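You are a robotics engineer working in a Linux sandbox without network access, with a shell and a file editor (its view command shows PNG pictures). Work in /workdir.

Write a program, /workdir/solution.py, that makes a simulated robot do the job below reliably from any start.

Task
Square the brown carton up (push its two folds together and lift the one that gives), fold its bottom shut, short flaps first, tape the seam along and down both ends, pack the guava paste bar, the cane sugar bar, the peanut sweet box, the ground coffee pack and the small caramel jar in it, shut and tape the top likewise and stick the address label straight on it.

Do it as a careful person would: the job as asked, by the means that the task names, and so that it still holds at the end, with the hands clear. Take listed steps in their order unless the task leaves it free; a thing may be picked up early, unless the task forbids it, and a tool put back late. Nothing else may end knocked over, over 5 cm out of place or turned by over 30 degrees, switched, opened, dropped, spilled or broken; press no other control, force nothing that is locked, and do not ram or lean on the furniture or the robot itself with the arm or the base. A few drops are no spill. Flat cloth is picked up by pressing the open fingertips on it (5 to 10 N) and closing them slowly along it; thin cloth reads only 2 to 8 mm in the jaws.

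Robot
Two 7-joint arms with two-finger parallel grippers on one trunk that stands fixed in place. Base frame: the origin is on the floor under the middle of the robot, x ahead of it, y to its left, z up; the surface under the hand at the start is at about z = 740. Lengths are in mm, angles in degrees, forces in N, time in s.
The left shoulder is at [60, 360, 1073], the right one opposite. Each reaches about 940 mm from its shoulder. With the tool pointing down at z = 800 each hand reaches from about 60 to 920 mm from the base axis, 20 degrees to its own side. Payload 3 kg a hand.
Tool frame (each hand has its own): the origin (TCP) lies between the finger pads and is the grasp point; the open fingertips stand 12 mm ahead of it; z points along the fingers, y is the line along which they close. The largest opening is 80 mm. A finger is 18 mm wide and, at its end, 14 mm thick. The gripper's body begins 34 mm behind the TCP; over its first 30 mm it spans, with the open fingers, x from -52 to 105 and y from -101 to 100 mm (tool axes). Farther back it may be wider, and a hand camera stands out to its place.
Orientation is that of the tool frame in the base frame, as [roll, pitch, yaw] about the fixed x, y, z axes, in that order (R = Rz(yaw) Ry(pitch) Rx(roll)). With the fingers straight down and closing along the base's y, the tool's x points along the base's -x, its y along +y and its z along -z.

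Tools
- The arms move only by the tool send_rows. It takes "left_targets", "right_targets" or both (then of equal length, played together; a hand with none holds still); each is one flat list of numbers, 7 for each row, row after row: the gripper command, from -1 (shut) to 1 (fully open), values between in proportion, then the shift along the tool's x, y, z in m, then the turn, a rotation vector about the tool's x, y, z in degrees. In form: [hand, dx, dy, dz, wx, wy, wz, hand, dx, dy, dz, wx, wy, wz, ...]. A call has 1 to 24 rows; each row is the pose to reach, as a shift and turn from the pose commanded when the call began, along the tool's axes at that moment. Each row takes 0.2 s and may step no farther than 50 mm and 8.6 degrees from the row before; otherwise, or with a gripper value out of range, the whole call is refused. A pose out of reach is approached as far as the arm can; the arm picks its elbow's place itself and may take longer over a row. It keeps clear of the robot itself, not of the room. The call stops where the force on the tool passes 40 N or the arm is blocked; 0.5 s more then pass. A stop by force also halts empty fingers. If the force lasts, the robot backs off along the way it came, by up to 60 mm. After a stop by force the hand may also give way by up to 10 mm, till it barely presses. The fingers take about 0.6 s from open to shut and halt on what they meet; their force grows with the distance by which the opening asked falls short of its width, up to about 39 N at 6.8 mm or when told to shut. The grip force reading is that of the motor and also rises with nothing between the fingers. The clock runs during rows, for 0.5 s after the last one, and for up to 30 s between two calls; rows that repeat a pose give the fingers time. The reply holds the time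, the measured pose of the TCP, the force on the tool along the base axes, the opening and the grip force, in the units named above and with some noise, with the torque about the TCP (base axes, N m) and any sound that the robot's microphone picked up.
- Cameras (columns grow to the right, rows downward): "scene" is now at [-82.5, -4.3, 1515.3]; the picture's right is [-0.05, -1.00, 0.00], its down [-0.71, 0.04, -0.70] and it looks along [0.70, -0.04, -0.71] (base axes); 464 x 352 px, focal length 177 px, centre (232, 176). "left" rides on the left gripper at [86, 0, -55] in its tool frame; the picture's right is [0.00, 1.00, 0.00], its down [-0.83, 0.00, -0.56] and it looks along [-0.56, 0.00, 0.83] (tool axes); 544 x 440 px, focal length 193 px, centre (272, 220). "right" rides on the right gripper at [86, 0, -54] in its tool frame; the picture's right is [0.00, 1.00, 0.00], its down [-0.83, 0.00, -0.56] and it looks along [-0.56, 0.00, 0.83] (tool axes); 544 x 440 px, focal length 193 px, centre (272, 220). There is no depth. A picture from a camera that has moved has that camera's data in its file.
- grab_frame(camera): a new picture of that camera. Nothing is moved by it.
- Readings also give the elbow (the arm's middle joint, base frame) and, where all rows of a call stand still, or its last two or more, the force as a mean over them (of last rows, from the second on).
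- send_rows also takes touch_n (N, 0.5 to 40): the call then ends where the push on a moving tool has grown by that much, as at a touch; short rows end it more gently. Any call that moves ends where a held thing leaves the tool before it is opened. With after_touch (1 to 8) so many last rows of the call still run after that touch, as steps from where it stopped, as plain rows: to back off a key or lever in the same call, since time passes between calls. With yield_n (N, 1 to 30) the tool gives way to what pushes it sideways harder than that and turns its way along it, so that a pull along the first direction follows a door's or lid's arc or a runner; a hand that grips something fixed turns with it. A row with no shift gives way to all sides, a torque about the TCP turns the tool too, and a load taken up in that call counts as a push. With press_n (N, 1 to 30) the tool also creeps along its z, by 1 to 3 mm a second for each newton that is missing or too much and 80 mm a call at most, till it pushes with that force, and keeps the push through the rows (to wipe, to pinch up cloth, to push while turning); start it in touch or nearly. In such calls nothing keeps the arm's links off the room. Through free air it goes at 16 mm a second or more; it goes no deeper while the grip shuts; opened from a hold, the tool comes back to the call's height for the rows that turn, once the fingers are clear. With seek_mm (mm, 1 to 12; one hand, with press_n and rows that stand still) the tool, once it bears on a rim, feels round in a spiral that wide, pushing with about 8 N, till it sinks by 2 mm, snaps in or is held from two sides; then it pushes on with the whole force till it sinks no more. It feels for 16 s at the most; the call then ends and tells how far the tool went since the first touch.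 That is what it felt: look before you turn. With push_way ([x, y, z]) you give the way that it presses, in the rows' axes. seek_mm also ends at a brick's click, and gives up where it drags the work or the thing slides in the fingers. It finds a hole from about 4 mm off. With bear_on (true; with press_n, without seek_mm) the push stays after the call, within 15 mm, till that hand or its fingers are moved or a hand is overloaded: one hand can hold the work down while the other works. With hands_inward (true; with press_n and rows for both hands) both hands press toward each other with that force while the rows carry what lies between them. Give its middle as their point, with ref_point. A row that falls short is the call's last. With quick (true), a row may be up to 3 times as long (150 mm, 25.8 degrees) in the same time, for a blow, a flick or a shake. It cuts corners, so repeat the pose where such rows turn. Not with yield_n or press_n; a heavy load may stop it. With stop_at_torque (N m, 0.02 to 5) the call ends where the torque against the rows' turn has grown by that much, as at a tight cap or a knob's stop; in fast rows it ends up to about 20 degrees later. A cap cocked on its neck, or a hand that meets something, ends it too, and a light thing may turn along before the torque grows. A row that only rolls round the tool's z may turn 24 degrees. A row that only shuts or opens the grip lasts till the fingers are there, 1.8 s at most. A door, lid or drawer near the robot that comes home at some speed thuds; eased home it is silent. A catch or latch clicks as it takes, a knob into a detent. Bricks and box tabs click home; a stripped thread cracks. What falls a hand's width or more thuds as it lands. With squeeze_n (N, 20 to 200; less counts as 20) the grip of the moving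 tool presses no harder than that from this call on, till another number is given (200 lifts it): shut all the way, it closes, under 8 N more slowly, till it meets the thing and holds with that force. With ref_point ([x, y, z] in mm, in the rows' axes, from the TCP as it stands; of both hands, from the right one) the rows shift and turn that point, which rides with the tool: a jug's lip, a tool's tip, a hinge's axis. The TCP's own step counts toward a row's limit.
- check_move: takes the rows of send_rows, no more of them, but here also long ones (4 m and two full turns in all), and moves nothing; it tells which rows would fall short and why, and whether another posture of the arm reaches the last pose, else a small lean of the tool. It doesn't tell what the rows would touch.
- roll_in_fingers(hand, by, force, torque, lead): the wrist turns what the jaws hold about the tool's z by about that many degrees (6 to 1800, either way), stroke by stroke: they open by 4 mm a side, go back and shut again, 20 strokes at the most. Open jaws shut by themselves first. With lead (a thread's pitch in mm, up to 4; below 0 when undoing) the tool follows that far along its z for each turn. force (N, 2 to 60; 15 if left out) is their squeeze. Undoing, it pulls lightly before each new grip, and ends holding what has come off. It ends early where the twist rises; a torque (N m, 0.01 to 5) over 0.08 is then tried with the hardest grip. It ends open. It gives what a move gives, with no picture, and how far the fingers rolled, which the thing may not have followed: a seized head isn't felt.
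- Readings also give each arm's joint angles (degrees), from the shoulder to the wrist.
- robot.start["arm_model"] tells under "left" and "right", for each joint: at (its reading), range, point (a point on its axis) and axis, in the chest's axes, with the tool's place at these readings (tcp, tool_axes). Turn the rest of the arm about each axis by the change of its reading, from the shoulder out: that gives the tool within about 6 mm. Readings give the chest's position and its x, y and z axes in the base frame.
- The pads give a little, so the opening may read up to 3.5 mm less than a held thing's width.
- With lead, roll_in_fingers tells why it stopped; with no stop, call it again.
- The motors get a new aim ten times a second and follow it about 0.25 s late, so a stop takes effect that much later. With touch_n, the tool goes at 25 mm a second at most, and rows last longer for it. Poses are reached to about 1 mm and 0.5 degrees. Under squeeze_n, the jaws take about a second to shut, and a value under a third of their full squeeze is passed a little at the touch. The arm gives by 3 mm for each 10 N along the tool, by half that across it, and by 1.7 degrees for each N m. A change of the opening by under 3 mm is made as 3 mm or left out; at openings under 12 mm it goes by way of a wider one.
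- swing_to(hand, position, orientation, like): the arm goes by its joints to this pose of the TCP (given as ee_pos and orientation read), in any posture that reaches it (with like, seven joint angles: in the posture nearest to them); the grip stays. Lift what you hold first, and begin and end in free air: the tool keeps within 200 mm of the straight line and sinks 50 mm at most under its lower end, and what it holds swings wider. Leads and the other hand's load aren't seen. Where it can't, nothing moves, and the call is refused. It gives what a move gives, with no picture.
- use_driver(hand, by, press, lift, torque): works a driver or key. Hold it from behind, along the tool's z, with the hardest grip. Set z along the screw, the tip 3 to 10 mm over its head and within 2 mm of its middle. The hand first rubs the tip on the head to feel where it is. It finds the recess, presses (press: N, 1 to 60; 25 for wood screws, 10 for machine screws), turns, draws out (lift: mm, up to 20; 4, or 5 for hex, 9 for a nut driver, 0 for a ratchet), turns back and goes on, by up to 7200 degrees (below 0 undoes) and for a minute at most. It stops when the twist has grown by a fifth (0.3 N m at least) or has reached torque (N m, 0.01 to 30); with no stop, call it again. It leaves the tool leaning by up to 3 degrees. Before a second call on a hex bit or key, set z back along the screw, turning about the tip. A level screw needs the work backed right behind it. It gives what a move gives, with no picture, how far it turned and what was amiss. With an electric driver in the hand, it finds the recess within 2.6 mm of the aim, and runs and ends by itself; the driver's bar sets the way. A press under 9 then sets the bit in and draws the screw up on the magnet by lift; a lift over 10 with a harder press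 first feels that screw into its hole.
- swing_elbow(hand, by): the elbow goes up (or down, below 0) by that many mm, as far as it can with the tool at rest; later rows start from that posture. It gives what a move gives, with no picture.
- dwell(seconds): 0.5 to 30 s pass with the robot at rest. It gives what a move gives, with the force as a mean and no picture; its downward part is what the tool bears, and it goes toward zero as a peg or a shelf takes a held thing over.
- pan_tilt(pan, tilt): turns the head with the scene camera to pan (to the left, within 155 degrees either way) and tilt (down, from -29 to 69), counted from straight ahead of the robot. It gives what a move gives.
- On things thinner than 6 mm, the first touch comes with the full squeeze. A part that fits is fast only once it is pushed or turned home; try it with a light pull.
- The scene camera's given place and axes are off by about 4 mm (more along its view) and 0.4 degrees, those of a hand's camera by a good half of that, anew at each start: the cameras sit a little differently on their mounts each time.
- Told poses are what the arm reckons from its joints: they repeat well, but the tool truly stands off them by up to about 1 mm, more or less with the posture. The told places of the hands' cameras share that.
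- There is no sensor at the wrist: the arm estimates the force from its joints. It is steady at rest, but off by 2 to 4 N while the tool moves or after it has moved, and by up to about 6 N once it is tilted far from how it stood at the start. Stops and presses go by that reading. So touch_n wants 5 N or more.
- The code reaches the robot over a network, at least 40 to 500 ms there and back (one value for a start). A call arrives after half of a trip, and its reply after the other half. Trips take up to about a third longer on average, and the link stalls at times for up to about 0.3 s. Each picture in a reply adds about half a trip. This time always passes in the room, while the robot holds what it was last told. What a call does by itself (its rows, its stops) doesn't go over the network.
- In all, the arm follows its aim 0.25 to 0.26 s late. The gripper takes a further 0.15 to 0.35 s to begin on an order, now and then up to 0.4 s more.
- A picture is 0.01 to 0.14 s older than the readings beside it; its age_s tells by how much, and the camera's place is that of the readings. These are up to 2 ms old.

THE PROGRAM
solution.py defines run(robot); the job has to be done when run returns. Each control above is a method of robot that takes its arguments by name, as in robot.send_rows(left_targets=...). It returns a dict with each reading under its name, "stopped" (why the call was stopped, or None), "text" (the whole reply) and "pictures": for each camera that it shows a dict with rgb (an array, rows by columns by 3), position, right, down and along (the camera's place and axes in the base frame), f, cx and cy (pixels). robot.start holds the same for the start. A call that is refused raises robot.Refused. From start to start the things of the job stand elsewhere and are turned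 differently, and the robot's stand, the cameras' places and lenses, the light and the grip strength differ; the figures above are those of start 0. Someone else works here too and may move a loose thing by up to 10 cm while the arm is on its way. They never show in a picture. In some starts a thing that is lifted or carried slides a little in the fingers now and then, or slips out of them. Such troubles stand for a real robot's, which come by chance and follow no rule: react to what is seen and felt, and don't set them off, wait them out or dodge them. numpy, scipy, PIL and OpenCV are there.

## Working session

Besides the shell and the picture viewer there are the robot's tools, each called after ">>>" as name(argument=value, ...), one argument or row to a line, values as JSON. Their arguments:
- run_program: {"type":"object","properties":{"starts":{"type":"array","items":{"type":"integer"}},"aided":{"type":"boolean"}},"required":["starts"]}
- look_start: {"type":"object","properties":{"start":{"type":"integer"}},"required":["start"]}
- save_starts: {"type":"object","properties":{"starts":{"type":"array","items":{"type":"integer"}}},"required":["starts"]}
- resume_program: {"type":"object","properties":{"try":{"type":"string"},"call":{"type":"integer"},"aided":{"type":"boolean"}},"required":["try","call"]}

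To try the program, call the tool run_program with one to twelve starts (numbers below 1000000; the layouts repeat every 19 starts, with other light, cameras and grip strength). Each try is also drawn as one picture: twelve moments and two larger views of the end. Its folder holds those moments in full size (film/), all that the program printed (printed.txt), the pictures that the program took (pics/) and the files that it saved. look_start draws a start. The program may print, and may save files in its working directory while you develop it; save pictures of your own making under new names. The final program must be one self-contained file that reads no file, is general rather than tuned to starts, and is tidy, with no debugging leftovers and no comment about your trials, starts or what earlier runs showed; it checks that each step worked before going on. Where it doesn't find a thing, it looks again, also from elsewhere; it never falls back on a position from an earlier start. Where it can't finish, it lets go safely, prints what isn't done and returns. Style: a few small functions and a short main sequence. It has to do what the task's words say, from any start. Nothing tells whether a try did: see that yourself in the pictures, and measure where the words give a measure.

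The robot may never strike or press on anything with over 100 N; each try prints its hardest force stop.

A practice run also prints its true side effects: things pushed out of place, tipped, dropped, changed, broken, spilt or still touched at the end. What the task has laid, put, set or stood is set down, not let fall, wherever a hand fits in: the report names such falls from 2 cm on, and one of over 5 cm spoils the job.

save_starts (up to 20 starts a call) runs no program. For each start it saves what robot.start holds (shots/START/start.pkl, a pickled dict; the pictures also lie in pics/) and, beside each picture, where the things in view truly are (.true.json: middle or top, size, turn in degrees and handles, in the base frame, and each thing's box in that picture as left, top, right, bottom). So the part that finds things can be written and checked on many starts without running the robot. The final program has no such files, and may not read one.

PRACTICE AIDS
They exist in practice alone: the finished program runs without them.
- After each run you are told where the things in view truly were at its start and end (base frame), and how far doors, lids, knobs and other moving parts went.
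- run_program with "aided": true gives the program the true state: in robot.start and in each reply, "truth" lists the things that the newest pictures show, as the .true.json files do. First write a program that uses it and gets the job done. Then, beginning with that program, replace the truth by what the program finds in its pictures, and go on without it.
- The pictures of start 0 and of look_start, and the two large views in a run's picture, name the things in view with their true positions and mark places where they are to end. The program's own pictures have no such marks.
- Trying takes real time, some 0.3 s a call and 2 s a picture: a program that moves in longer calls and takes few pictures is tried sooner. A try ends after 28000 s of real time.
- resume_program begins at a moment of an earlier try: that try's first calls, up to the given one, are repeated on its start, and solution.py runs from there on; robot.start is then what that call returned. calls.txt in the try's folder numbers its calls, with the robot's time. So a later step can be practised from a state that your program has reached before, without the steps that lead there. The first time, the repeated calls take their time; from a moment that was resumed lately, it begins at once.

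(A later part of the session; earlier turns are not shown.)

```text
Trouble at 'tape the top': stopped in row 7 (left hand): the force on the tool passed its limit at 45 N (the readings are from after the stop); the commanded pose is now the measured one
Trouble at 'tape the top': stopped in row 2 (left hand): the force on the tool passed its limit at 40 N (the readings are from after the stop); the commanded pose is now the measured one
Trouble at 'tape the top': stopped in row 2 (left hand): the force on the tool passed its limit at 40 N (the readings are from after the stop); the commanded pose is now the measured one
Trouble at 'tape the top': stopped in row 2 (left hand): the force on the tool passed its limit at 40 N (the readings are from after the stop); the commanded pose is now the measured one
Trouble at 'tape the top': stopped in row 2 (left hand): the force on the tool passed its limit at 40 N (the readings are from after the stop); the commanded pose is now the measured one
Trouble at 'tape the top': stopped in row 2 (left hand): the force on the tool passed its limit at 40 N (the readings are from after the stop); the commanded pose is now the measured one
Not done: tape the top; lay the label on it; press the label on; put the gun back

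start 211: the program ran to its end; ended at 1658 s after 763 calls; force stops 0; side effects: none; picture: runs/170_start211/film.png
truly, at the start (base frame, mm): brown carton middle [710.0, -25.0, 742.0], turned -90.0 degrees; guava paste bar middle [610.0, 180.0, 756.0], turned -88.0 degrees; brown carton inside top [665.0, -25.0, 828.0], turned -90.0 degrees; cane sugar bar middle [729.0, 157.0, 754.0], turned 79.0 degrees; peanut sweet box middle [841.0, 340.0, 757.0], turned -168.0 degrees; ground coffee pack middle [698.0, 369.0, 759.0], turned -10.0 degrees; small caramel jar middle [868.0, 136.0, 770.0], turned -170.0 degrees; address label middle [695.0, -585.0, 815.0], turned -90.0 degrees; brown carton back bottom flap middle [616.0, -195.0, 752.0], turned to 0.0 degrees (shut 90.0, open 0.0); brown carton front bottom flap middle [616.0, -25.0, 742.0], turned to 0.0 degrees (shut 90.0, open 0.0); brown carton back wall middle [710.0, -195.0, 752.0], turned to 178.0 degrees (shut 90.0, open 0.0); brown carton left bottom flap middle [620.0, 10.0, 749.0], turned to 0.0 degrees (shut 90.0, open 0.0); brown carton left wall middle [710.0, 10.0, 749.0], turned to 2.0 degrees (shut 90.0, open 0.0); brown carton back top flap middle [804.0, -195.0, 752.0], turned to 0.0 degrees (shut 90.0, open 0.0); brown carton front top flap middle [804.0, -25.0, 742.0], turned to 0.0 degrees (shut 90.0, open 0.0); brown carton left top flap middle [800.0, 10.0, 749.0], turned to 0.0 degrees (shut 90.0, open 0.0)
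truly, at the end (base frame, mm): brown carton middle [564.0, -85.0, 792.0], turned 138.0 degrees; address label middle [598.0, -55.0, 845.0], turned -133.0 degrees; red tape gun middle [682.0, -428.0, 769.0], turned -10.0 degrees; brown carton left top flap middle [678.0, -72.0, 839.0], turned to 89.9 degrees (shut 90.0, open 0.0); brown carton front top flap middle [593.0, -52.0, 843.0], turned to 90.2 degrees (shut 90.0, open 0.0); brown carton left wall middle [711.0, -100.0, 792.0], turned to 88.6 degrees (shut 90.0, open 0.0); brown carton right top flap middle [562.0, 34.0, 839.0], turned to 89.9 degrees (shut 90.0, open 0.0); brown carton back top flap middle [648.0, 15.0, 843.0], turned to 90.1 degrees (shut 90.0, open 0.0); brown carton right wall middle [529.0, 63.0, 792.0], turned to 88.6 degrees (shut 90.0, open 0.0); brown carton back wall middle [677.0, 47.0, 792.0], turned to 91.4 degrees (shut 90.0, open 0.0); label feeder middle [721.0, -585.0, 777.0], turned -90.0 degrees
truly, parts that move: brown carton back bottom flap turns from 90 (shut) to 0 (open) degrees: 0 at the start, -89.6 to 90.3 on the way, 90 at the end; brown carton front bottom flap turns from 90 (shut) to 0 (open) degrees: 0 at the start, -109.4 to 90.3 on the way, 90 at the end; brown carton back wall turns from 90 (shut) to 0 (open) degrees: 178 at the start, 45 to 178 on the way, 91.4 at the end; brown carton left bottom flap turns from 90 (shut) to 0 (open) degrees: 0 at the start, 0 to 122.3 on the way, 89.7 at the end; brown carton left wall turns from 90 (shut) to 0 (open) degrees: 2 at the start, 2 to 135 on the way, 88.6 at the end; brown carton back top flap turns from 90 (shut) to 0 (open) degrees: 0 at the start, -108.7 to 90.3 on the way, 90.1 at the end; brown carton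 front top flap turns from 90 (shut) to 0 (open) degrees: 0 at the start, -89.4 to 90.3 on the way, 90.2 at the end; brown carton left top flap turns from 90 (shut) to 0 (open) degrees: 0 at the start, -99.1 to 132.4 on the way, 89.9 at the end
Trouble at 'make room': something is in the way of the fingers
Trouble at 'tape the bottom': a pose was out of reach
Trouble at 'turn the carton over': it slipped out of the fingers
Trouble at 'lay the label on it': it slipped out of the fingers
Trouble at 'lay the label on it': a pose was out of reach
Trouble at 'lay the label on it': a pose was out of reach
Trouble at 'lay the label on it': a pose was out of reach
Trouble at 'lay the label on it': a pose was out of reach
Trouble at 'lay the label on it': a pose was out of reach
Trouble at 'lay the label on it': a pose was out of reach
Trouble at 'lay the label on it': a pose was out of reach
Not done: lay the label on it; press the label on; put the gun back

start 214: the program ran to its end; ended at 1271 s after 537 calls; force stops 0; side effects: none; picture: runs/170_start214/film.png
truly, at the start (base frame, mm): brown carton middle [708.0, 8.0, 742.0], turned -80.0 degrees; guava paste bar middle [644.0, 219.0, 756.0], turned -94.0 degrees; brown carton inside top [664.0, 0.0, 828.0], turned -80.0 degrees; cane sugar bar middle [749.0, 217.0, 754.0], turned 169.0 degrees; peanut sweet box middle [934.0, 243.0, 757.0], turned -67.0 degrees; ground coffee pack middle [765.0, 371.0, 759.0], turned -84.0 degrees; small caramel jar middle [865.0, 455.0, 770.0], turned -39.0 degrees; address label middle [665.0, -553.0, 815.0], turned -117.0 degrees; brown carton back bottom flap middle [645.0, -176.0, 752.0], turned to 0.0 degrees (shut 90.0, open 0.0); brown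 carton back wall middle [737.0, -159.0, 752.0], turned to 178.0 degrees (shut 90.0, open 0.0); red tape gun middle [766.0, -328.0, 769.0], turned -9.0 degrees; brown carton back top flap middle [830.0, -143.0, 752.0], turned to 0.0 degrees (shut 90.0, open 0.0); brown carton front bottom flap middle [615.0, -8.0, 742.0], turned to 0.0 degrees (shut 90.0, open 0.0); brown carton left bottom flap middle [613.0, 27.0, 749.0], turned to 0.0 degrees (shut 90.0, open 0.0); brown carton left wall middle [701.0, 43.0, 749.0], turned to 2.0 degrees (shut 90.0, open 0.0); brown carton front top flap middle [800.0, 25.0, 742.0], turned to 0.0 degrees (shut 90.0, open 0.0)
truly, at the end (base frame, mm): brown carton middle [567.0, -87.0, 792.0], turned 139.0 degrees; guava paste bar middle [671.0, -86.0, 763.0], turned -133.0 degrees; brown carton inside top [623.0, -22.0, 748.0], turned 139.0 degrees; cane sugar bar middle [559.0, 15.0, 761.0], turned -133.0 degrees; peanut sweet box middle [1003.0, 262.0, 757.0], turned -74.0 degrees; ground coffee pack middle [765.0, 371.0, 759.0], turned -84.0 degrees; small caramel jar middle [865.0, 455.0, 770.0], turned -39.0 degrees; address label middle [665.0, -553.0, 815.0], turned -117.0 degrees; brown carton front top flap middle [547.0, -110.0, 874.0], turned to -44.0 degrees (shut 90.0, open 0.0); brown carton left top flap middle [740.0, -121.0, 867.0], turned to -49.3 degrees (shut 90.0, open 0.0); brown carton back top flap middle [702.0, 72.0, 868.0], turned to -54.2 degrees (shut 90.0, open 0.0); brown carton right top flap middle [505.0, 80.0, 867.0], turned to -50.4 degrees (shut 90.0, open 0.0); red tape gun middle [763.0, -350.0, 769.0], turned -21.0 degrees; brown carton left wall middle [715.0, -100.0, 792.0], turned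 to 89.3 degrees (shut 90.0, open 0.0); label feeder middle [688.0, -565.0, 777.0], turned -117.0 degrees; brown carton right wall middle [530.0, 59.0, 792.0], turned to 89.3 degrees (shut 90.0, open 0.0)
truly, parts that move: brown carton back bottom flap turns from 90 (shut) to 0 (open) degrees: 0 at the start, -89.3 to 90.3 on the way, 90 at the end; brown carton back wall turns from 90 (shut) to 0 (open) degrees: 178 at the start, 45 to 178 on the way, 90.7 at the end; brown carton back top flap turns from 90 (shut) to 0 (open) degrees: 0 at the start, -108.4 to 2.6 on the way, -54.2 at the end; brown carton front bottom flap turns from 90 (shut) to 0 (open) degrees: 0 at the start, -109.1 to 90.3 on the way, 90.1 at the end; brown carton left bottom flap turns from 90 (shut) to 0 (open) degrees: 0 at the start, 0 to 123.7 on the way, 89.8 at the end; brown carton left wall turns from 90 (shut) to 0 (open) degrees: 2 at the start, 2 to 135 on the way, 89.3 at the end; brown carton front top flap turns from 90 (shut) to 0 (open) degrees: 0 at the start, -88.9 to 1.1 on the way, -44 at the end; brown carton left top flap turns from 90 (shut) to 0 (open) degrees: 0 at the start, -99.7 to 0.1 on the way, -49.3 at the end
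Trouble at 'pack the peanut sweet box': the fingers have missed
Trouble at 'pack the peanut sweet box': the arm finds no way there
Trouble at 'pack the peanut sweet box': the arm finds no way there
Trouble at 'pack the peanut sweet box': the arm finds no way there
Trouble at 'pack the peanut sweet box': the arm finds no way there
Trouble at 'pack the peanut sweet box': the arm finds no way there
Trouble at 'pack the peanut sweet box': the arm finds no way there
Trouble at 'pack the peanut sweet box': the arm finds no way there
Not done: pack the peanut sweet box; pack the ground coffee pack; pack the small caramel jar; fold the short top flaps; fold the long top flaps; tape the top; lay the label on it; press the label on; put the gun back

start 202: the program ran to its end; ended at 1193 s after 570 calls; force stops 0; side effects: none; picture: runs/170_start202/film.png
truly, at the start (base frame, mm): brown carton middle [664.0, 110.0, 742.0], turned -76.0 degrees; guava paste bar middle [606.0, 307.0, 756.0], turned -79.0 degrees; brown carton inside top [621.0, 99.0, 828.0], turned -76.0 degrees; cane sugar bar middle [773.0, 333.0, 754.0], turned -78.0 degrees; peanut sweet box middle [928.0, 256.0, 757.0], turned -74.0 degrees; ground coffee pack middle [875.0, 444.0, 759.0], turned 156.0 degrees; small caramel jar middle [601.0, 459.0, 770.0], turned -116.0 degrees; address label middle [737.0, -512.0, 815.0], turned -61.0 degrees; brown carton back bottom flap middle [615.0, -78.0, 752.0], turned to 0.0 degrees (shut 90.0, open 0.0); brown carton back wall middle [706.0, -55.0, 752.0], turned to 178.0 degrees (shut 90.0, open 0.0); brown carton left bottom flap middle [568.0, 122.0, 749.0], turned to 0.0 degrees (shut 90.0, open 0.0); brown carton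 back top flap middle [797.0, -32.0, 752.0], turned to 0.0 degrees (shut 90.0, open 0.0); brown carton left wall middle [655.0, 144.0, 749.0], turned to 2.0 degrees (shut 90.0, open 0.0); brown carton front bottom flap middle [573.0, 87.0, 742.0], turned to 0.0 degrees (shut 90.0, open 0.0); red tape gun middle [761.0, -326.0, 769.0], turned 5.0 degrees; brown carton left top flap middle [743.0, 166.0, 749.0], turned to 0.0 degrees (shut 90.0, open 0.0)
truly, at the end (base frame, mm): brown carton middle [564.0, -86.0, 792.0], turned 134.0 degrees; address label middle [593.0, -51.0, 845.0], turned -137.0 degrees; brown carton left top flap middle [678.0, -82.0, 839.0], turned to 89.9 degrees (shut 90.0, open 0.0); red tape gun middle [761.0, -325.0, 769.0], turned 5.0 degrees; brown carton front top flap middle [595.0, -57.0, 843.0], turned to 90.1 degrees (shut 90.0, open 0.0); brown carton left wall middle [709.0, -112.0, 792.0], turned to 87.9 degrees (shut 90.0, open 0.0); label feeder middle [760.0, -500.0, 777.0], turned -61.0 degrees; brown carton right top flap middle [571.0, 34.0, 839.0], turned to 89.9 degrees (shut 90.0, open 0.0); brown carton back top flap middle [654.0, 8.0, 843.0], turned to 90.1 degrees (shut 90.0, open 0.0); brown carton right wall middle [540.0, 64.0, 792.0], turned to 87.9 degrees (shut 90.0, open 0.0); brown carton back wall middle [685.0, 38.0, 792.0], turned to 92.1 degrees (shut 90.0, open 0.0)
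truly, parts that move: brown carton back bottom flap turns from 90 (shut) to 0 (open) degrees: 0 at the start, -89.9 to 90.3 on the way, 90 at the end; brown carton back wall turns from 90 (shut) to 0 (open) degrees: 178 at the start, 45 to 178 on the way, 92.1 at the end; brown carton left bottom flap turns from 90 (shut) to 0 (open) degrees: 0 at the start, 0 to 123.5 on the way, 89.7 at the end; brown carton back top flap turns from 90 (shut) to 0 (open) degrees: 0 at the start, -110.1 to 90.3 on the way, 90.1 at the end; brown carton left wall turns from 90 (shut) to 0 (open) degrees: 2 at the start, 2 to 135 on the way, 87.9 at the end; brown carton front bottom flap turns from 90 (shut) to 0 (open) degrees: 0 at the start, -110 to 90.3 on the way, 90 at the end; brown carton left top flap turns from 90 (shut) to 0 (open) degrees: 0 at the start, -98.7 to 125.3 on the way, 89.9 at the end; brown carton front top flap turns from 90 (shut) to 0 (open) degrees: 0 at the start, -90 to 90.3 on the way, 90.1 at the end
Trouble at 'pack the small caramel jar': the fingers have missed
```

```bash
cd /workdir/dev; cat cl.sh; for s in 187 197 201 211 190; do echo == $s; grep -n -i "short\|reach\|refus\|stopped" ../runs/170_start$s/calls.txt | cut -c1-220 | head -8; done
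```

```text
#!/bin/bash
# cl.sh RUN_start from to : compact call list
sed -n "$2,$3p" /workdir/runs/${1/_/_start}/calls.txt | awk '{t=$4; sub("send_rows","r",t); sub("grab_frame","PIC",t); sub("swing_to","SW",t); sub("swing_elbow","EL",t); printf "%s:%s(%d) ", $1,t,$2}'; echo
== 187
== 197
== 201
== 211
== 190
```

```bash
cd /workdir/dev; cat p/a_core.py
```

```text
"""Make up a carton, pack it, tape it shut and label it with a two-armed robot.

Lengths are in mm, angles in degrees and forces in N, in the robot's base frame.
A way point is (position, rotation, jaw opening); a None or missing entry stays as it is.
"""
from collections import namedtuple
from contextlib import suppress
from dataclasses import dataclass, replace
from functools import partial
from itertools import product

import cv2
import numpy as np
from scipy.ndimage import binary_erosion, binary_fill_holes
from scipy.spatial.transform import Rotation

X, Y, Z = np.eye(3)
TABLE = 740.0
SIDES = {"left": 1, "right": -1}
SHOULDERS = {hand: np.array([60.0, 360 * side, 1073]) for hand, side in SIDES.items()}
RESTS = {hand: np.array([620.0, 330 * side, 1100]) for hand, side in SIDES.items()}


class Failed(Exception):
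    """A step did not work."""


def require(condition, complaint):
    if not condition:
        raise Failed(complaint)


# ---------------------------------------------------------------- geometry

def vec(*values):
    return np.array(values, float)


def unit(v):
    return v / np.linalg.norm(v)


def cs(angle):
    return np.cos(np.radians(angle)), np.sin(np.radians(angle))


def heading(yaw):
    return vec(*cs(yaw), 0)


def bearing(v):
    return np.degrees(np.arctan2(v[1], v[0]))


def turn(axis, angle):
    return cv2.Rodrigues(axis * np.radians(angle))[0]


def frame(z, x):
    """Axes with that z, and x as near to the given one as it can be."""
    z = unit(z)
    x = unit(x - z * (x @ z))
    return np.column_stack([x, np.cross(z, x), z])


def down(camera, pitch=0.0, roll=0.0):
    """Fingers down, the camera toward a level direction and raised by pitch."""
    c, s = cs(pitch)
    return turn(camera, roll) @ frame(s * camera - c * Z, camera)


def raised(point, height):
    return (point[0] + height * Z, *point[1:])


def steps(start, end, step):
    return np.linspace(start, end, int(np.ceil(abs(end - start) / step)) + 1)


def roomiest(options, clearance, enough):
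    """The first option that leaves room enough, else the one that leaves most."""
    tried = []
    for option in options:
        tried.append((clearance(option), option))
        if tried[-1][0] >= enough:
            break
    return max(tried, key=lambda result: result[0])[1]


# ---------------------------------------------------------------- the arms

def nearer(hand, point):
    return point - 40 * unit((point - SHOULDERS[hand]) * (1, 1, 0))


class Linkage:
    """An arm's joints, after the robot's own model of them."""

    def __init__(self, start, hand):
        model, chest = start["arm_model"][hand], vec(*start["chest position"])
        self.hand, self.zero, self.axes = hand, vec(*model["at"]), np.array(model["axis"], float)
        self.points, self.tcp, self.tool = model["point"] + chest, model["tcp"] + chest, np.transpose(model["tool_axes"])
        self.low, self.high = np.transpose(model["range"])
        self.low[3] = 37  # the elbow is as good as stretched there
        self.low[4], self.high[4] = -105, 105  # farther on, the wrist has flipped over

    def forward(self, angles):
        """The tool's pose, and how each joint moves it."""
        R, shift, points, axes = np.eye(3), np.zeros(3), [], []
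        for point, axis, angle in zip(self.points, self.axes, angles - self.zero):
            points.append(R @ point + shift)
            axes.append(R @ axis)
            R = turn(axes[-1], angle) @ R
            shift = points[-1] - R @ point
        p = R @ self.tcp + shift
        return p, R @ self.tool, np.vstack([np.cross(axes, p - points).T / 300, np.transpose(axes)])

    def reach(self, angles, p, R):
        """Joint angles near the given ones that give a pose, and how far they keep from their ends and a straight wrist."""
        for _ in range(20):
            there, axes, jacobian = self.forward(angles)
            error = np.r_[(p - there) / 300, cv2.Rodrigues(R @ axes.T)[0].ravel()]
            if np.linalg.norm(error) < 0.004:
                return angles, min(*(angles - self.low), *(self.high - angles), 8 + abs(angles[5]))
            push = np.linalg.solve(jacobian @ jacobian.T + 0.001 * np.eye(6), error)
            angles = angles + np.degrees(jacobian.T @ push) * min(1, 0.4 / np.linalg.norm(error))
        return angles, -90

    def usual(self, p, R, swivel=0):
        """Roughly the joint angles for a pose with the elbow up, or swivelled aside."""
        azimuth = -SIDES[self.hand] * bearing(p - 200 * R[:, 2] - SHOULDERS[self.hand])
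        last = azimuth + SIDES[self.hand] * bearing(-R[:, 0])
        return vec(azimuth - 0.7 * swivel, 25, swivel, 105, 0, 60, (last + 225) % 360 - 225)

    def posture(self, ways):
        """The joint angles in which to begin these way points, and how far they then keep from their ends."""
        def trial(swivel):
            results = [(self.usual(*ways[0][:2], swivel), 90)]
            for way in ways:
                results.append(self.reach(results[-1][0], *way[:2]))
            return results[1][0], min(margin for _, margin in results)

        return roomiest(map(trial, (0, 35, -35)), lambda result: result[1], 20)


class Arms:
    """Leads the hands through way points and keeps the newest readings."""

    def __init__(self, robot):
        self.robot, self.last, self.sounds, self.fallen = robot, robot.start, [], False
        self.linkage = {hand: Linkage(robot.start, hand) for hand in SIDES}
        self.aim = {hand: (*self.pose(hand), 0 if self.last[hand + "_finger_force"] > 8
                           else self.width(hand)) for hand in SIDES}

    def pose(self, hand):
        angles = self.last[hand + "_orientation"]
        return (vec(*self.last[hand + "_ee_pos"]),
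                Rotation.from_euler("xyz", angles, degrees=True).as_matrix())

    def force(self, hand):
        return vec(*self.last[hand + "_force"])

    def width(self, hand):
        return min(80.0, self.last[hand + "_width"])

    def call(self, tool, hands, **arguments):
        """Use a tool that moves. True if it ended at a touch that was asked for."""
        self.last = getattr(self.robot, tool)(**arguments)
        text, stopped = self.last["text"], self.last["stopped"] or ""
        for line in text.splitlines():
            if line.startswith("heard:"):
                self.sounds += line[6:].replace(",", " ").split()
        for hand in hands:
            self.aim[hand] = (*self.pose(hand), self.aim[hand][2])
        if "left the tool" in stopped:
            self.fallen = True
            raise Failed("it slipped out of the fingers")
        if "as much as was asked" in stopped:
            return True
        require(not stopped, stopped)
        return False

    def play(self, paths, **options):
        """Send way points, one for each row, as one call."""
        before = dict(self.aim)
        for hand, path in paths.items():
            origin, axes, _ = before[hand]
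            options[hand + "_targets"] = [round(float(value), 6) for p, R, opening in path for value in (
                opening / 40 - 1, *axes.T @ (p - origin) / 1000,
                *Rotation.from_matrix(axes.T @ R).as_rotvec(degrees=True))]
            self.aim[hand] = path[-1]
        if self.call("send_rows", paths, **options):
            return True
        for hand, path in paths.items():
            p, R, opening = path[-1]
            (there, axes), force = self.pose(hand), self.force(hand)
            if "out of reach" in self.last["text"]:
                require(np.linalg.norm(there - p) < 8 and np.trace(axes.T @ R) > 2.995, "a pose was out of reach")
            elif "press_n" in options:
                way = before[hand][1] @ options.get("push_way", Z)
                self.aim[hand] = (there + way * max(0, -force @ way) / 2.7, R, opening)
            elif np.linalg.norm(there - p) < 15 and (
                    np.linalg.norm(p - before[hand][0]) < 60 or np.linalg.norm(force) > 5):
                self.aim[hand] = path[-1]
        return False

    def move(self, left=None, right=None, step=35.0, swivel=7.5, **options):
        """Go through way points in straight lines, step and swivel being the most for a row."""
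        goals = {hand: way if isinstance(way, list) else [way]
                 for hand, way in (("left", left), ("right", right)) if way is not None}
        paths = {hand: [self.aim[hand]] for hand in goals}
        for i in range(max(map(len, goals.values()))):
            legs = {}
            for hand, way in goals.items():
                start, given = paths[hand][-1], (*way[min(i, len(way) - 1)], None, None)
                p, R, opening = (old if new is None else new for old, new in zip(start, given))
                legs[hand] = (start, p - start[0], Rotation.from_matrix(start[1].T @ R).as_rotvec(), opening)
            rows = int(np.ceil(max(max(1, np.linalg.norm(shift) / step, np.degrees(np.linalg.norm(spin)) / swivel)
                                   for _, shift, spin, _ in legs.values()) - 1e-6))
            for (hand, (start, shift, spin, opening)), k in product(legs.items(), np.arange(1, rows + 1) / rows):
                paths[hand].append((start[0] + k * shift, start[1] @ Rotation.from_rotvec(k * spin).as_matrix(), opening))
        return any(self.play({hand: path[i:i + 24] for hand, path in paths.items()}, **options)
                   for i in range(1, len(paths[hand]), 24))

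    def shift(self, hand, by, **options):
        return self.move(**{hand: (self.aim[hand][0] + by,)}, **options)

    def grip(self, hand, opening):
        self.move(**{hand: [(None, None, opening)] * 5})

    def press(self, hand, force, way, rows=8, **options):
        """Creep along a direction until the hand pushes with that force."""
        self.move(**{hand: [self.aim[hand]] * rows}, **self.pushing(hand, force, way), **options)

    def rub(self, hand, by, force, way, **options):
        """Shift the hand while it pushes along another direction."""
        self.shift(hand, by, **self.pushing(hand, force, way), **options)

    def pushing(self, hand, force, way):
        return dict(press_n=force, push_way=(self.aim[hand][1].T @ way).tolist())

    def withdraw(self, hand):
        """Go up and over to the hand's own side, as far as the arm gets without turning the hand."""
        p = self.aim[hand][0]
        height = np.clip(p[2] + 100, 1080, max(1200, p[2]))
        for place in (nearer(hand, p) if p[2] > 900 else p, RESTS[hand]):
            with suppress(Failed):
                self.move(**{hand: (vec(*place[:2], height),)}, step=20)

    def swing(self, hand, position, rotation, like=None):
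        """Go by the joints to a pose in free air or to just short of it, if need be by way of the hand's resting place."""
        def go(p, R, posture):
            with suppress(self.robot.Refused):
                self.call("swing_to", [hand], hand=hand, position=p.tolist(), like=[*map(float, posture)],
                          orientation=Rotation.from_matrix(R).as_euler("xyz", degrees=True).tolist())
                return True

        def arrive():
            return go(position, rotation, like) or go(nearer(hand, position), rotation, like)

        linkage = self.linkage[hand]
        like = linkage.usual(position, rotation) if like is None else like
        if not arrive():
            self.withdraw(hand)
            now, rest = vec(*self.last[hand + "_joint angles"]), linkage.posture([(RESTS[hand], down(-X))])[0]
            for angles in np.linspace(now, rest, 2 + int(abs(now - rest).max() / 70))[1:]:
                (x, y, z), R, _ = linkage.forward(angles)
                go(vec(x, y, max(z, 1050)), R, angles)
            require(arrive(), "the arm finds no way there")

    def carry(self, hand, position, rotation):
        """Go to a pose in a straight line if the joints allow it, else up and round by the joints."""
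        p, R, _ = self.aim[hand]
        angles, spin = vec(*self.last[hand + "_joint angles"]), cv2.Rodrigues(R.T @ rotation)[0]
        for k in np.linspace(0, 1, 9)[1:]:
            angles, margin = self.linkage[hand].reach(angles, p + k * (position - p), R @ cv2.Rodrigues(k * spin)[0])
            if margin < 8:
                self.move(**{hand: lifted(self.aim[hand])})
                self.swing(hand, position + 120 * Z, rotation)
                break
        self.move(**{hand: (position, rotation)})

    def lower(self, hand, position):
        """Go down to a place, or until the load stands on something."""
        for _ in range(4):
            height = self.aim[hand][0][2]
            if not self.move(**{hand: (position,)}, step=5, touch_n=10) or self.aim[hand][0][2] > height - 3:
                return

    def elbow(self, hand, height):
        self.call("swing_elbow", [], hand=hand, by=float(height - self.last[hand + "_elbow"][2]))

    def park(self, *hands):
        for hand in hands or SIDES:
            self.swing(hand, RESTS[hand], down(-X))
```

```bash
cd /workdir/dev; cat p/d_bench.py p/k_main.py p/i_pack.py
```

```text
# ---------------------------------------------------------------- finding things

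# Where to look from (y toward the hand's own side), and how far to tilt the hand.
LOOKOUTS = ((620, 330, 1100, 0), (700, 480, 1060, 0), (800, 260, 1100, 12), (560, 100, 1200, 0))


def fit_thing(view, name, guess):
    return fit([view], name, guess, x=8, y=8, yaw=0 if name == JAR else 6)


def spot(view, name, hidden):
    """The thing as it lies in a view, in the form that accounts for most of its colour, or None."""
    def best(form):
        found, tried = [(1.15, None)], []
        while len(found) < 4 and found[-1][0] < 1.45:
            guess, score = search(view, name, form, yaws, hidden + tried, view.picture["position"][0] + 440)
            thing, share = fit_thing(view, name, guess)
            likely = score > 0.35 and share > 0.65 and view.shows(name, thing.blocks())
            found.append((likely * (score + share), thing))
            tried += guess.blocks()
        return max(found, key=lambda result: result[0])[1]

    yaws = {JAR: [0], LABEL: range(-60, 61, 10), GUN: range(-180, 180, 10)}.get(name, range(-90, 90, 10))
    return max(filter(None, map(best, FORMS[name])), key=partial(view.covered, name), default=None)


def lifted(way, height=960):
    """A way point above a grasp, high enough to clear the flaps and near enough to be reached."""
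    (x, y, z), R, *_ = way
    return vec(min(x, 800), y, max(z, height)), R


def grasp_ways(way):
    """From high above to the grasp, and up again."""
    p, R, _ = way
    return [(p - 130 * R[:, 2] + 90 * Z, R), (p - 130 * R[:, 2], R), (p, R), (p + 40 * Z, R), lifted(way)]


def arm_room(hand, way, obstacles):
    """How far the hand, on its way in to a grasp, and the bulge on the forearm's left side keep from obstacles."""
    p, R, opening = way
    ahead = unit((p - SHOULDERS[hand]) * (1, 1, 0))
    bulge = p - 207 * R[:, 2] - 88 * ahead + 80 * np.cross(Z, ahead)
    return min(room([(p - back * R[:, 2], R, opening) for back in (0, 60, 130)], obstacles),
               gap(bulge[None], obstacles) - 55)


class Bench(Arms):
    """The arms, with what their cameras have found on the table."""

    def __init__(self, robot):
        super().__init__(robot)
        self.things, self.carton, self.gun_place, self.taken = {}, None, None, None

    def view(self, hand):
        return View(self.robot.grab_frame(camera=hand)["pictures"][hand])

    def lookouts(self, *hands):
        """Views of the table from one place after another."""
        for x, y, z, tilt in LOOKOUTS:
            for hand in hands:
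                place = vec(x, SIDES[hand] * max(y, 200 * (len(hands) - 1)), z)
                if np.linalg.norm(self.aim[hand][0] - place) > 5:
                    self.swing(hand, place, down(-X, -tilt))
            yield [self.view(hand) for hand in hands]

    def obstacles(self, *but):
        return [b for name, thing in self.things.items() if name not in but for b in thing.body()]

    def find(self, *names):
        """Look for things that lie on one side of the table."""
        missing = list(names)
        for (view,) in self.lookouts("left" if names[0] in GOODS else "right"):
            for name in list(missing):
                thing = spot(view, name, self.carton.blocks() + self.obstacles(*missing))
                if thing:
                    self.things[name] = thing
                    missing.remove(name)
            if not missing:
                return
        raise Failed("not to be seen: " + ", ".join(missing))

    def around(self, name):
        return self.obstacles(name) + self.carton.blocks()

    def grasp_room(self, hand, way, obstacles, ease=2.0):
        """The room that the arm has at a grasp, or its joints (at ease mm a degree) where that is less."""
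        free = arm_room(hand, way, [*obstacles, TABLE_TOP])
        if free < -10:
            return free - 50
        margin = self.linkage[hand].posture(grasp_ways(way))[1] - 5
        return min(free, 2 * margin, ease * margin)

    def approach(self, hand, name, grasp, like=None):
        """Hover before a thing, seeing that it still lies there. Gives the way point that grasps it."""
        for _ in range(4):
            before = self.things[name]
            way = grasp(before)
            high, hover, *_ = grasp_ways(way)
            self.swing(hand, *high, like or self.linkage[hand].posture(grasp_ways(way))[0])
            self.move(**{hand: (*hover, way[2])})
            self.things[name], share = fit_thing(self.view(hand), name, before)
            if share < 0.72:
                self.shift(hand, 90 * Z)
                self.find(name)
            elif before.distance(self.things[name]) < 12:
                return grasp(self.things[name])
        raise Failed(f"the {name} does not stay in its place")

    def take(self, hand, way, width, leeway=4):
        """Move in, shut the fingers and see that something of that width is between them."""
        p, R, opening = way
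        self.move(**{hand: (p - 40 * R[:, 2], R, opening)})
        require(not self.move(**{hand: way}, step=5, touch_n=14), "something is in the way of the fingers")
        self.grip(hand, 0)
        if abs(self.width(hand) + 1 - width) > leeway:
            self.grip(hand, opening)
            raise Failed("the fingers have missed")
        self.taken, self.fallen = way, False

    def find_flat_carton(self):
        for views in self.lookouts(*SIDES):
            guess = max((search(view, "card", Form(bar(272, 412, 12)), range(-30, 31, 10)) for view in views),
                        key=lambda result: result[1])[0]
            self.carton, share = fit(views, "card", Carton(guess.x, guess.y, guess.yaw, "lying", 2), x=16, y=16, yaw=6)
            if share > 0.9:
                return self.carton
        raise Failed("the carton is not to be seen")

    def measure_carton(self, turns=(), **expected):
        """Look at the carton from both sides, allowing that it has turned or that a flap has stayed behind."""
        before, pose = self.carton, dict(x=12, y=12, yaw=6, corner=8)
        bends = {} if before.stance == "lying" else dict(near=16, far=16, left=16, right=16)
        for height in (1190, 1250):
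            for hand, side in SIDES.items():
                self.swing(hand, vec(600, before.y + 220 * side, height), down(side * Y, -22))
            views = [self.view(hand) for hand in SIDES]
            guess = fit(views, "card", replace(before, **expected), **pose)[0] if expected else before
            turned = [replace(guess, yaw=guess.yaw + angle) for angle in turns]
            stayed = [replace(guess, **{flap: getattr(before, flap)}) for flap in expected
                      if expected[flap] * getattr(before, flap) < -100]
            seen, share = fit(views, "card", guess, *turned, *stayed, **pose, **bends)
            if share > 0.88:
                self.carton = seen
                return seen
        raise Failed("the carton does not look as it should")


# ---------------------------------------------------------------- the job

def survey(bench):
    bench.park()
    bench.find_flat_carton()
    bench.find(GUN, LABEL)
    bench.find(*GOODS)


def let_go(bench):
    """Put what a hand still holds back where it was taken, and bring both hands up and away."""
    for hand in ("right", "left"):
        p, R = bench.pose(hand)
        bench.aim[hand] = (p, R, bench.aim[hand][2])
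        holds = bench.aim[hand][2] == 0 and bench.width(hand) > 15
        if not holds:
            bench.grip(hand, max(bench.aim[hand][2], 30))
        with suppress(Failed):
            bench.shift(hand, 40 * Z, step=6)
        bench.withdraw(hand)
        if holds:
            p, R, opening = bench.taken
            bench.carry(hand, *lifted(bench.taken, 1080))
            bench.move(**{hand: (p + 30 * Z,)})
            bench.lower(hand, p)
            bench.grip(hand, opening)
            bench.shift(hand, 230 * Z)
        bench.park(hand)


def attempt(bench, title, step):
    """Do a step, and after trouble look at the carton afresh and do it again. True once it is done."""
    for tries in range(8):
        try:
            if tries:
                let_go(bench)
                if bench.carton and bench.carton.stance != "lying":
                    bench.measure_carton(turns=(-25, 25, -50, 50))
            step(bench)
            return True
        except (Failed, bench.robot.Refused) as trouble:
            print(f"Trouble at '{title}': {trouble}")
    return False


STEPS = [("find the things", survey), ("make room", make_room),
         ("square the carton up", square_up), ("stand it bottom up", stand_up),
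         ("spread the long bottom flaps", spread_long_flaps), ("fold the short bottom flaps", shut_short_flaps),
         ("fold the long bottom flaps", shut_long_flaps), ("tape the bottom", tape_shut),
         ("turn the carton over", turn_over), ("set it straight", move_to_work_spot),
         ("spread the long top flaps", spread_long_flaps), ("spread the short top flaps", spread_short_flaps),
         *((f"pack the {name}", partial(pack, name=name)) for name in SLOTS),
         ("fold the short top flaps", shut_short_flaps), ("fold the long top flaps", shut_long_flaps),
         ("tape the top", tape_shut), ("lay the label on it", place_label), ("press the label on", press_label_on),
         ("put the gun back", return_gun), ("clear the hands", Bench.park)]


def run(robot):
    bench = Bench(robot)
    for number, (title, step) in enumerate(STEPS):
        if not attempt(bench, title, step):
            print("Not done: " + "; ".join(title for title, _ in STEPS[number:-1]))
            attempt(bench, "let go", let_go)
            return


# ---------------------------------------------------------------- packing

# The flattest bars lie at the ends, where the short flaps dip in as they are folded.
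Slot = namedtuple("Slot", "u w z pitches roll facing")
SLOTS = {GUAVA: Slot(64, -14, -52, (10,), -28, 1), CANE: Slot(-64, -14, -54, (10,), 28, 1),
         PEANUT: Slot(0, 27, -66, (31,), 0, 1), COFFEE: Slot(0, 27, -28, (26, 18, 38), 0, 1),
         JAR: Slot(0, -51, -41, (31,), 0, -1)}
Style = namedtuple("Style", "twist pitch roll by_its_end", defaults=(0, False))
ANY_STYLE = [Style(twist + half, pitch, roll, by_its_end)
             for roll, by_its_end in ((0, False), (0, True), (10, False), (-10, False), (20, False), (-20, False))
             for twist in (0, 15, -15, 30, -30, 38, -38) for pitch in (26, 10, 38, 46) for half in (0, 180)]


def goods_grasp(name, thing, style):
    (length, width, height), (twist, pitch, roll, by_its_end) = GOODS[name], style
    along = by_its_end * np.sign(cs(twist)[0]) * (18 - length / 2)
    opening = min(80, width + (28 if twist % 180 and name != JAR else 20))
    return thing.at(along, 0, height - (pitch > 12) * 4), down(heading(thing.yaw + twist), pitch, roll), opening


def best_grasp(bench, name, thing, styles):
    """The style in which to take a thing, and the room that this leaves."""
    def clearance(style):
        return bench.grasp_room("left", goods_grasp(name, thing, style), bench.around(name), ease=0.3)

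    style = roomiest(styles, clearance, 4)
    return style, clearance(style)


def packing_styles(name):
    return [Style(twist, pitch) for pitch in SLOTS[name].pitches
            for twist in range(0, 360, 20 if name == JAR else 180)]


def lift_goods(bench, name, style):
    way = bench.approach("left", name, lambda thing: goods_grasp(name, thing, style))
    bench.take("left", way, GOODS[name][1], 4 + abs(style.roll) / 2)
    bench.shift("left", 40 * Z, step=12)


def set_down(bench, name, p):
    bench.move(left=(p + 60 * Z,))
    bench.lower("left", p)
    require(bench.pose("left")[0][2] < p[2] + 10, "something is under it")
    bench.grip("left", GOODS[name][1] + 10)
    bench.shift("left", 200 * Z)


def work_clearance(bench):
    """A function that tells how far blocks keep from where the carton is going to be worked on."""
    area = skin(block((610, work_spot(bench)["y"] + 140, TABLE), (280, 200, 10)), 20)
    if bench.carton.stance != "lying":
        return partial(gap, area)
    flat = flat_spot(bench.obstacles(*GOODS))
    return lambda blocks: min(gap(area, blocks), flat_clearance(flat, blocks) - 9)


def bring_into_the_open(bench, name, neighbours_too=True):
    """Take a thing in whatever way it can be taken, and put it where the hand has room."""
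    thing, from_work = bench.things[name], work_clearance(bench)
    style, _ = best_grasp(bench, name, thing, ANY_STYLE)
    others = [other for other in GOODS if other != name and other in bench.things]
    if others and neighbours_too and room([goods_grasp(name, thing, style)], bench.obstacles(name)) < 0:
        bring_into_the_open(bench, min(others, key=lambda other: thing.distance(bench.things[other])), False)
        style, _ = best_grasp(bench, name, thing, ANY_STYLE)
    level = style._replace(twist=0, roll=0)

    def clearance(spot):
        body, = replace(spot, form=Form(bar(*GOODS[name]))).blocks()
        free = min(gap(skin(body), bench.obstacles(name)) - 15, from_work([body]) - 10)
        if free < 0:
            return free - 50
        return min(free, *(bench.grasp_room("left", goods_grasp(name, spot, way), bench.around(name), ease=1)
                           for way in (level, packing_styles(name)[0])))

    edge = left_edge(*next(bench.lookouts("left")))
    spots = [replace(thing, x=x, y=y, yaw=yaw)
             for x, y, yaw in product(range(600, 790, 30), np.arange(250, edge - 85, 30), (0, 90))]
    spot = roomiest(sorted(spots, key=thing.distance), clearance, 12)
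    lift_goods(bench, name, style)
    p, R, _ = goods_grasp(name, spot, level)
    bench.shift("left", 50 * Z)
    bench.carry("left", p + 90 * Z, R)
    set_down(bench, name, p)
    bench.find(name)


def make_room(bench):
    from_work = work_clearance(bench)
    for name in sorted(GOODS, key=lambda name: -bench.things[name].y):
        if from_work(bench.things[name].body()) < 0:
            bring_into_the_open(bench, name)


def pack(bench, name):
    carton, slot = bench.measure_carton(), SLOTS[name]
    bench.find(name)
    if best_grasp(bench, name, bench.things[name], packing_styles(name))[1] < 1:
        bring_into_the_open(bench, name)
    style, _ = best_grasp(bench, name, bench.things[name], packing_styles(name))
    lift_goods(bench, name, style)
    p, R = carton.at(slot.u, slot.w, slot.z), down(slot.facing * carton.w, style.pitch, slot.facing * slot.roll)
    high, beside = lifted(bench.aim["left"])[0], vec(640, carton.y + 280, 1000)
    bench.move(left=(0.7 * high + 0.3 * beside,))  # away from the table's edges
    bench.swing("left", beside, down(Y, style.pitch))
    bench.move(left=(vec(*p[:2], 990), R))
    set_down(bench, name, p)
    del bench.things[name]
```

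```bash
cd /workdir/dev; head -3 ../runs/170_start187/calls.txt | cut -c1-300; ls ../runs/170_start187; ./cl.sh 170_187 425 500; ./cl.sh 170_197 440 530;  cat hx.py x7.py
```

```text
1 2.0 s swing_to
2 3.2 s swing_to
3 3.4 s grab_frame
calls.txt
film
film.png
pics
printed.txt
solution.py
425:r(912) 426:r(916) 427:r(919) 428:r(922) 429:r(924) 430:r(929) 431:r(932) 432:r(934) 433:r(935) 434:r(936) 435:r(937) 436:SW(942) 437:r(943) 438:r(945) 439:r(947) 440:r(948) 441:SW(950) 442:SW(953) 443:SW(956) 444:PIC(956) 445:PIC(957) 446:SW(961) 447:SW(964) 448:PIC(964) 449:SW(967) 450:PIC(967) 451:r(970) 452:r(973) 453:SW(974) 454:r(976) 455:r(978) 456:r(979) 457:r(980) 458:SW(981) 459:r(983) 460:r(985) 461:r(986) 462:r(987) 463:SW(989) 464:SW(992) 465:SW(995) 466:PIC(995) 467:PIC(995) 468:SW(1000) 469:SW(1003) 470:PIC(1003) 471:SW(1005) 472:PIC(1005) 473:SW(1009) 474:r(1011) 475:PIC(1011) 476:SW(1017) 477:r(1018) 478:r(1020) 479:r(1022) 480:r(1024) 481:r(1028) 482:SW(1033) 483:r(1034) 484:r(1036) 485:r(1038) 486:r(1039) 487:SW(1040) 488:SW(1043) 489:SW(1046) 490:PIC(1046) 491:PIC(1047) 492:SW(1051) 493:SW(1054) 494:PIC(1054) 495:SW(1056) 496:PIC(1056) 497:r(1059) 498:r(1061) 499:SW(1063) 500:r(1064) 
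440:PIC(977) 441:PIC(978) 442:PIC(979) 443:PIC(979) 444:SW(982) 445:PIC(982) 446:SW(985) 447:PIC(985) 448:SW(987) 449:SW(990) 450:PIC(991) 451:SW(995) 452:r(996) 453:PIC(996) 454:r(998) 455:r(1000) 456:r(1002) 457:r(1003) 458:r(1007) 459:r(1009) 460:SW(1014) 461:SW(1017) 462:r(1020) 463:r(1025) 464:r(1028) 465:r(1031) 466:r(1033) 467:r(1038) 468:r(1041) 469:r(1043) 470:r(1044) 471:r(1045) 472:r(1047) 473:SW(1052) 474:r(1053) 475:r(1055) 476:r(1057) 477:r(1058) 478:SW(1060) 479:SW(1063) 480:SW(1066) 481:PIC(1066) 482:PIC(1066) 483:SW(1071) 484:SW(1074) 485:PIC(1075) 486:SW(1077) 487:PIC(1078) 488:SW(1080) 489:PIC(1081) 490:r(1083) 491:r(1086) 492:SW(1087) 493:r(1089) 494:r(1091) 495:r(1093) 496:r(1094) 497:SW(1095) 498:r(1097) 499:r(1099) 500:r(1101) 501:r(1102) 502:SW(1103) 503:SW(1107) 504:SW(1109) 505:PIC(1110) 506:PIC(1110) 507:SW(1115) 508:SW(1118) 509:PIC(1118) 510:SW(1121) 511:PIC(1121) 512:SW(1124) 513:PIC(1124) 514:r(1128) 515:r(1130) 516:SW(1132) 517:r(1134) 518:r(1136) 519:r(1137) 520:r(1138) 521:SW(1140) 522:r(1141) 523:r(1144) 524:r(1145) 525:r(1146) 526:SW(1148) 527:SW(1151) 528:SW(1154) 529:PIC(1154) 530:PIC(1154) 
#!/usr/bin/env python3
"hx.py RUN_start state call body.py: run a body with the bench of that state"
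import sys,glob,pickle,py_compile
src=''.join(open(f).read().rstrip('\n')+'\n\n\n' for f in sorted(glob.glob('/workdir/dev/p/*.py')))
S=pickle.load(open('/workdir/shots/0/start.pkl','rb')); M={k:S[k] for k in ('arm_model','chest position')}
state=(0,{},dict(zip('x y yaw stance corner near far left right'.split(),eval(sys.argv[2]))),None) if ',' in sys.argv[2] else pickle.load(open(f"/workdir/runs/{sys.argv[1].replace('_','_start')}/state{sys.argv[2]}.pkl",'rb')); state=(int(sys.argv[3]),*state[1:]); print(state[2])
src+=f'\nTRACE=[]\nMODEL={M!r}\nFIRST,LAST,STATE=20,21,{state!r}\n'+open('/workdir/dev/dbg.py').read()+open(sys.argv[4]).read()
open('/workdir/solution.py','w').write(src); py_compile.compile('/workdir/solution.py',doraise=True)

def run(robot):
    bench=Bench(robot); c=bench.carton
    def show(tag):
        t=_truth.get('address label'); log('LABEL',tag,np.round(turn(Z,-c.yaw)@(vec(*t['centre'])-c.at(0,0,0)),1).tolist(),round(t['yaw']+90-c.yaw,1),t['tilt'],t['size'])
    aside=take_label(bench); lay_label(bench,aside+SKEW); bench.grip('right',0)
    log('seen',label_on_top(bench) is not None); show('laid')
    press_label_on(bench); show('pressed'); log(_truth['address label'])
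    bench.park('right'); bench.swing('left',c.at(0,100,60),down(c.w,-35)); v=bench.view('left')
    px=v.project(c.at(0,BESIDE_SEAM,0)).astype(int); cv2.imwrite('watch.png',cv2.resize(v.picture['rgb'][...,::-1][px[1]-40:px[1]+40,px[0]-100:px[0]+100][::-1,::-1],None,fx=5,fy=5,interpolation=cv2.INTER_CUBIC))
```

```bash
cd /workdir/dev; ./cl.sh 170_187 395 440; ./cl.sh 170_190 520 640; ./cl.sh 170_201 440 520;  cat t69.py | head -40
```

```text
395:r(854) 396:r(855) 397:r(862) 398:r(864) 399:r(867) 400:r(869) 401:SW(871) 402:SW(874) 403:PIC(874) 404:PIC(874) 405:PIC(875) 406:PIC(875) 407:SW(878) 408:PIC(878) 409:SW(880) 410:PIC(880) 411:SW(882) 412:SW(886) 413:PIC(886) 414:SW(889) 415:r(890) 416:PIC(890) 417:r(892) 418:r(894) 419:r(896) 420:r(897) 421:r(900) 422:r(901) 423:SW(905) 424:SW(909) 425:r(912) 426:r(916) 427:r(919) 428:r(922) 429:r(924) 430:r(929) 431:r(932) 432:r(934) 433:r(935) 434:r(936) 435:r(937) 436:SW(942) 437:r(943) 438:r(945) 439:r(947) 440:r(948) 
520:r(1022) 521:r(1023) 522:r(1028) 523:r(1029) 524:r(1031) 525:r(1036) 526:r(1041) 527:r(1042) 528:r(1046) 529:r(1051) 530:r(1054) 531:r(1057) 532:r(1059) 533:r(1061) 534:r(1065) 535:r(1068) 536:r(1069) 537:r(1072) 538:r(1074) 539:SW(1076) 540:SW(1079) 541:PIC(1080) 542:PIC(1080) 543:PIC(1080) 544:PIC(1081) 545:SW(1083) 546:PIC(1083) 547:SW(1085) 548:PIC(1085) 549:SW(1087) 550:SW(1091) 551:PIC(1091) 552:SW(1094) 553:r(1095) 554:PIC(1095) 555:r(1097) 556:r(1098) 557:r(1100) 558:r(1102) 559:r(1104) 560:r(1107) 561:r(1109) 562:SW(1112) 563:r(1114) 564:r(1116) 565:r(1117) 566:r(1118) 567:SW(1119) 568:SW(1122) 569:SW(1125) 570:PIC(1125) 571:PIC(1125) 572:SW(1130) 573:SW(1133) 574:PIC(1133) 575:SW(1136) 576:r(1137) 577:PIC(1137) 578:r(1139) 579:r(1141) 580:r(1143) 581:r(1145) 582:r(1147) 583:r(1149) 584:r(1151) 585:SW(1154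) 586:r(1156) 587:r(1158) 588:r(1159) 589:r(1160) 590:SW(1162) 591:SW(1164) 592:SW(1167) 593:PIC(1168) 594:PIC(1168) 595:SW(1173) 596:SW(1176) 597:PIC(1176) 598:SW(1178) 599:r(1180) 600:PIC(1181) 601:r(1182) 602:r(1185) 603:r(1187) 604:r(1188) 605:r(1191) 606:r(1193) 607:SW(1196) 608:SW(1199) 609:r(1202) 610:r(1206) 611:r(1209) 612:r(1213) 613:r(1215) 614:r(1220) 615:r(1223) 616:r(1226) 617:SW(1232) 618:PIC(1232) 619:SW(1233) 620:r(1234) 621:r(1236) 622:r(1237) 623:r(1238) 624:r(1240) 625:r(1241) 626:r(1242) 627:r(1244) 628:r(1245) 629:r(1246) 630:r(1248) 631:r(1249) 632:r(1250) 633:r(1252) 634:r(1253) 635:r(1254) 636:r(1256) 637:r(1257) 638:r(1258) 639:r(1260) 640:r(1261) 
440:SW(1012) 441:r(1014) 442:PIC(1014) 443:r(1016) 444:r(1018) 445:r(1020) 446:r(1021) 447:r(1025) 448:r(1026) 449:SW(1031) 450:SW(1035) 451:r(1038) 452:r(1042) 453:r(1045) 454:r(1049) 455:r(1051) 456:r(1057) 457:r(1060) 458:r(1062) 459:r(1063) 460:r(1065) 461:r(1067) 462:SW(1072) 463:r(1074) 464:r(1076) 465:r(1078) 466:r(1079) 467:SW(1081) 468:SW(1084) 469:SW(1087) 470:PIC(1087) 471:PIC(1088) 472:SW(1093) 473:SW(1096) 474:PIC(1096) 475:SW(1099) 476:PIC(1100) 477:SW(1102) 478:PIC(1102) 479:SW(1106) 480:r(1108) 481:PIC(1108) 482:r(1110) 483:SW(1113) 484:PIC(1114) 485:SW(1116) 486:PIC(1116) 487:SW(1119) 488:PIC(1119) 489:SW(1123) 490:r(1125) 491:PIC(1125) 492:r(1127) 493:SW(1129) 494:PIC(1130) 495:SW(1132) 496:PIC(1133) 497:SW(1135) 498:PIC(1135) 499:SW(1139) 500:r(1141) 501:PIC(1141) 502:r(1143) 503:SW(1145) 504:PIC(1146) 505:SW(1148) 506:PIC(1148) 507:SW(1151) 508:PIC(1151) 509:SW(1155) 510:r(1157) 511:PIC(1157) 512:r(1159) 513:SW(1161) 514:PIC(1162) 515:SW(1164) 516:PIC(1164) 517:SW(1167) 518:PIC(1167) 519:r(1170) 520:r(1172) 
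exec(open('t65.py').read().split('for k in (2,3,0)')[0])
B=Bench(Rb()); Lr=B.linkage['right']; print(Lr.low,Lr.high); Lr.low[4],Lr.high[4]=-170,170
for y,yaw in ((-30,-47),(0,-40),(82,-37)):
  for a in (16,32,48):
    c=Carton(626,y,yaw,'upright'); q=vec(-5, 17, 38, 120, -100, 22, -120); ms=[]
    for u,z,s,b in [(0,200,55,a),(0,109,55,a),(-43,43,55,a),(-33,41,72,a),(-21,42,92,a),(-21,35,92,a*.66),(-21,28,92,a*.33),(-21,21,93,0),(-53,14,93,0),(-53,134,93,0)]:
        q,m=Lr.reach(q,c.at(u,BESIDE_SEAM,z),along_label(c.u,s,b)); ms.append(round(m))
    print(y,yaw,a,ms,q.round())
```

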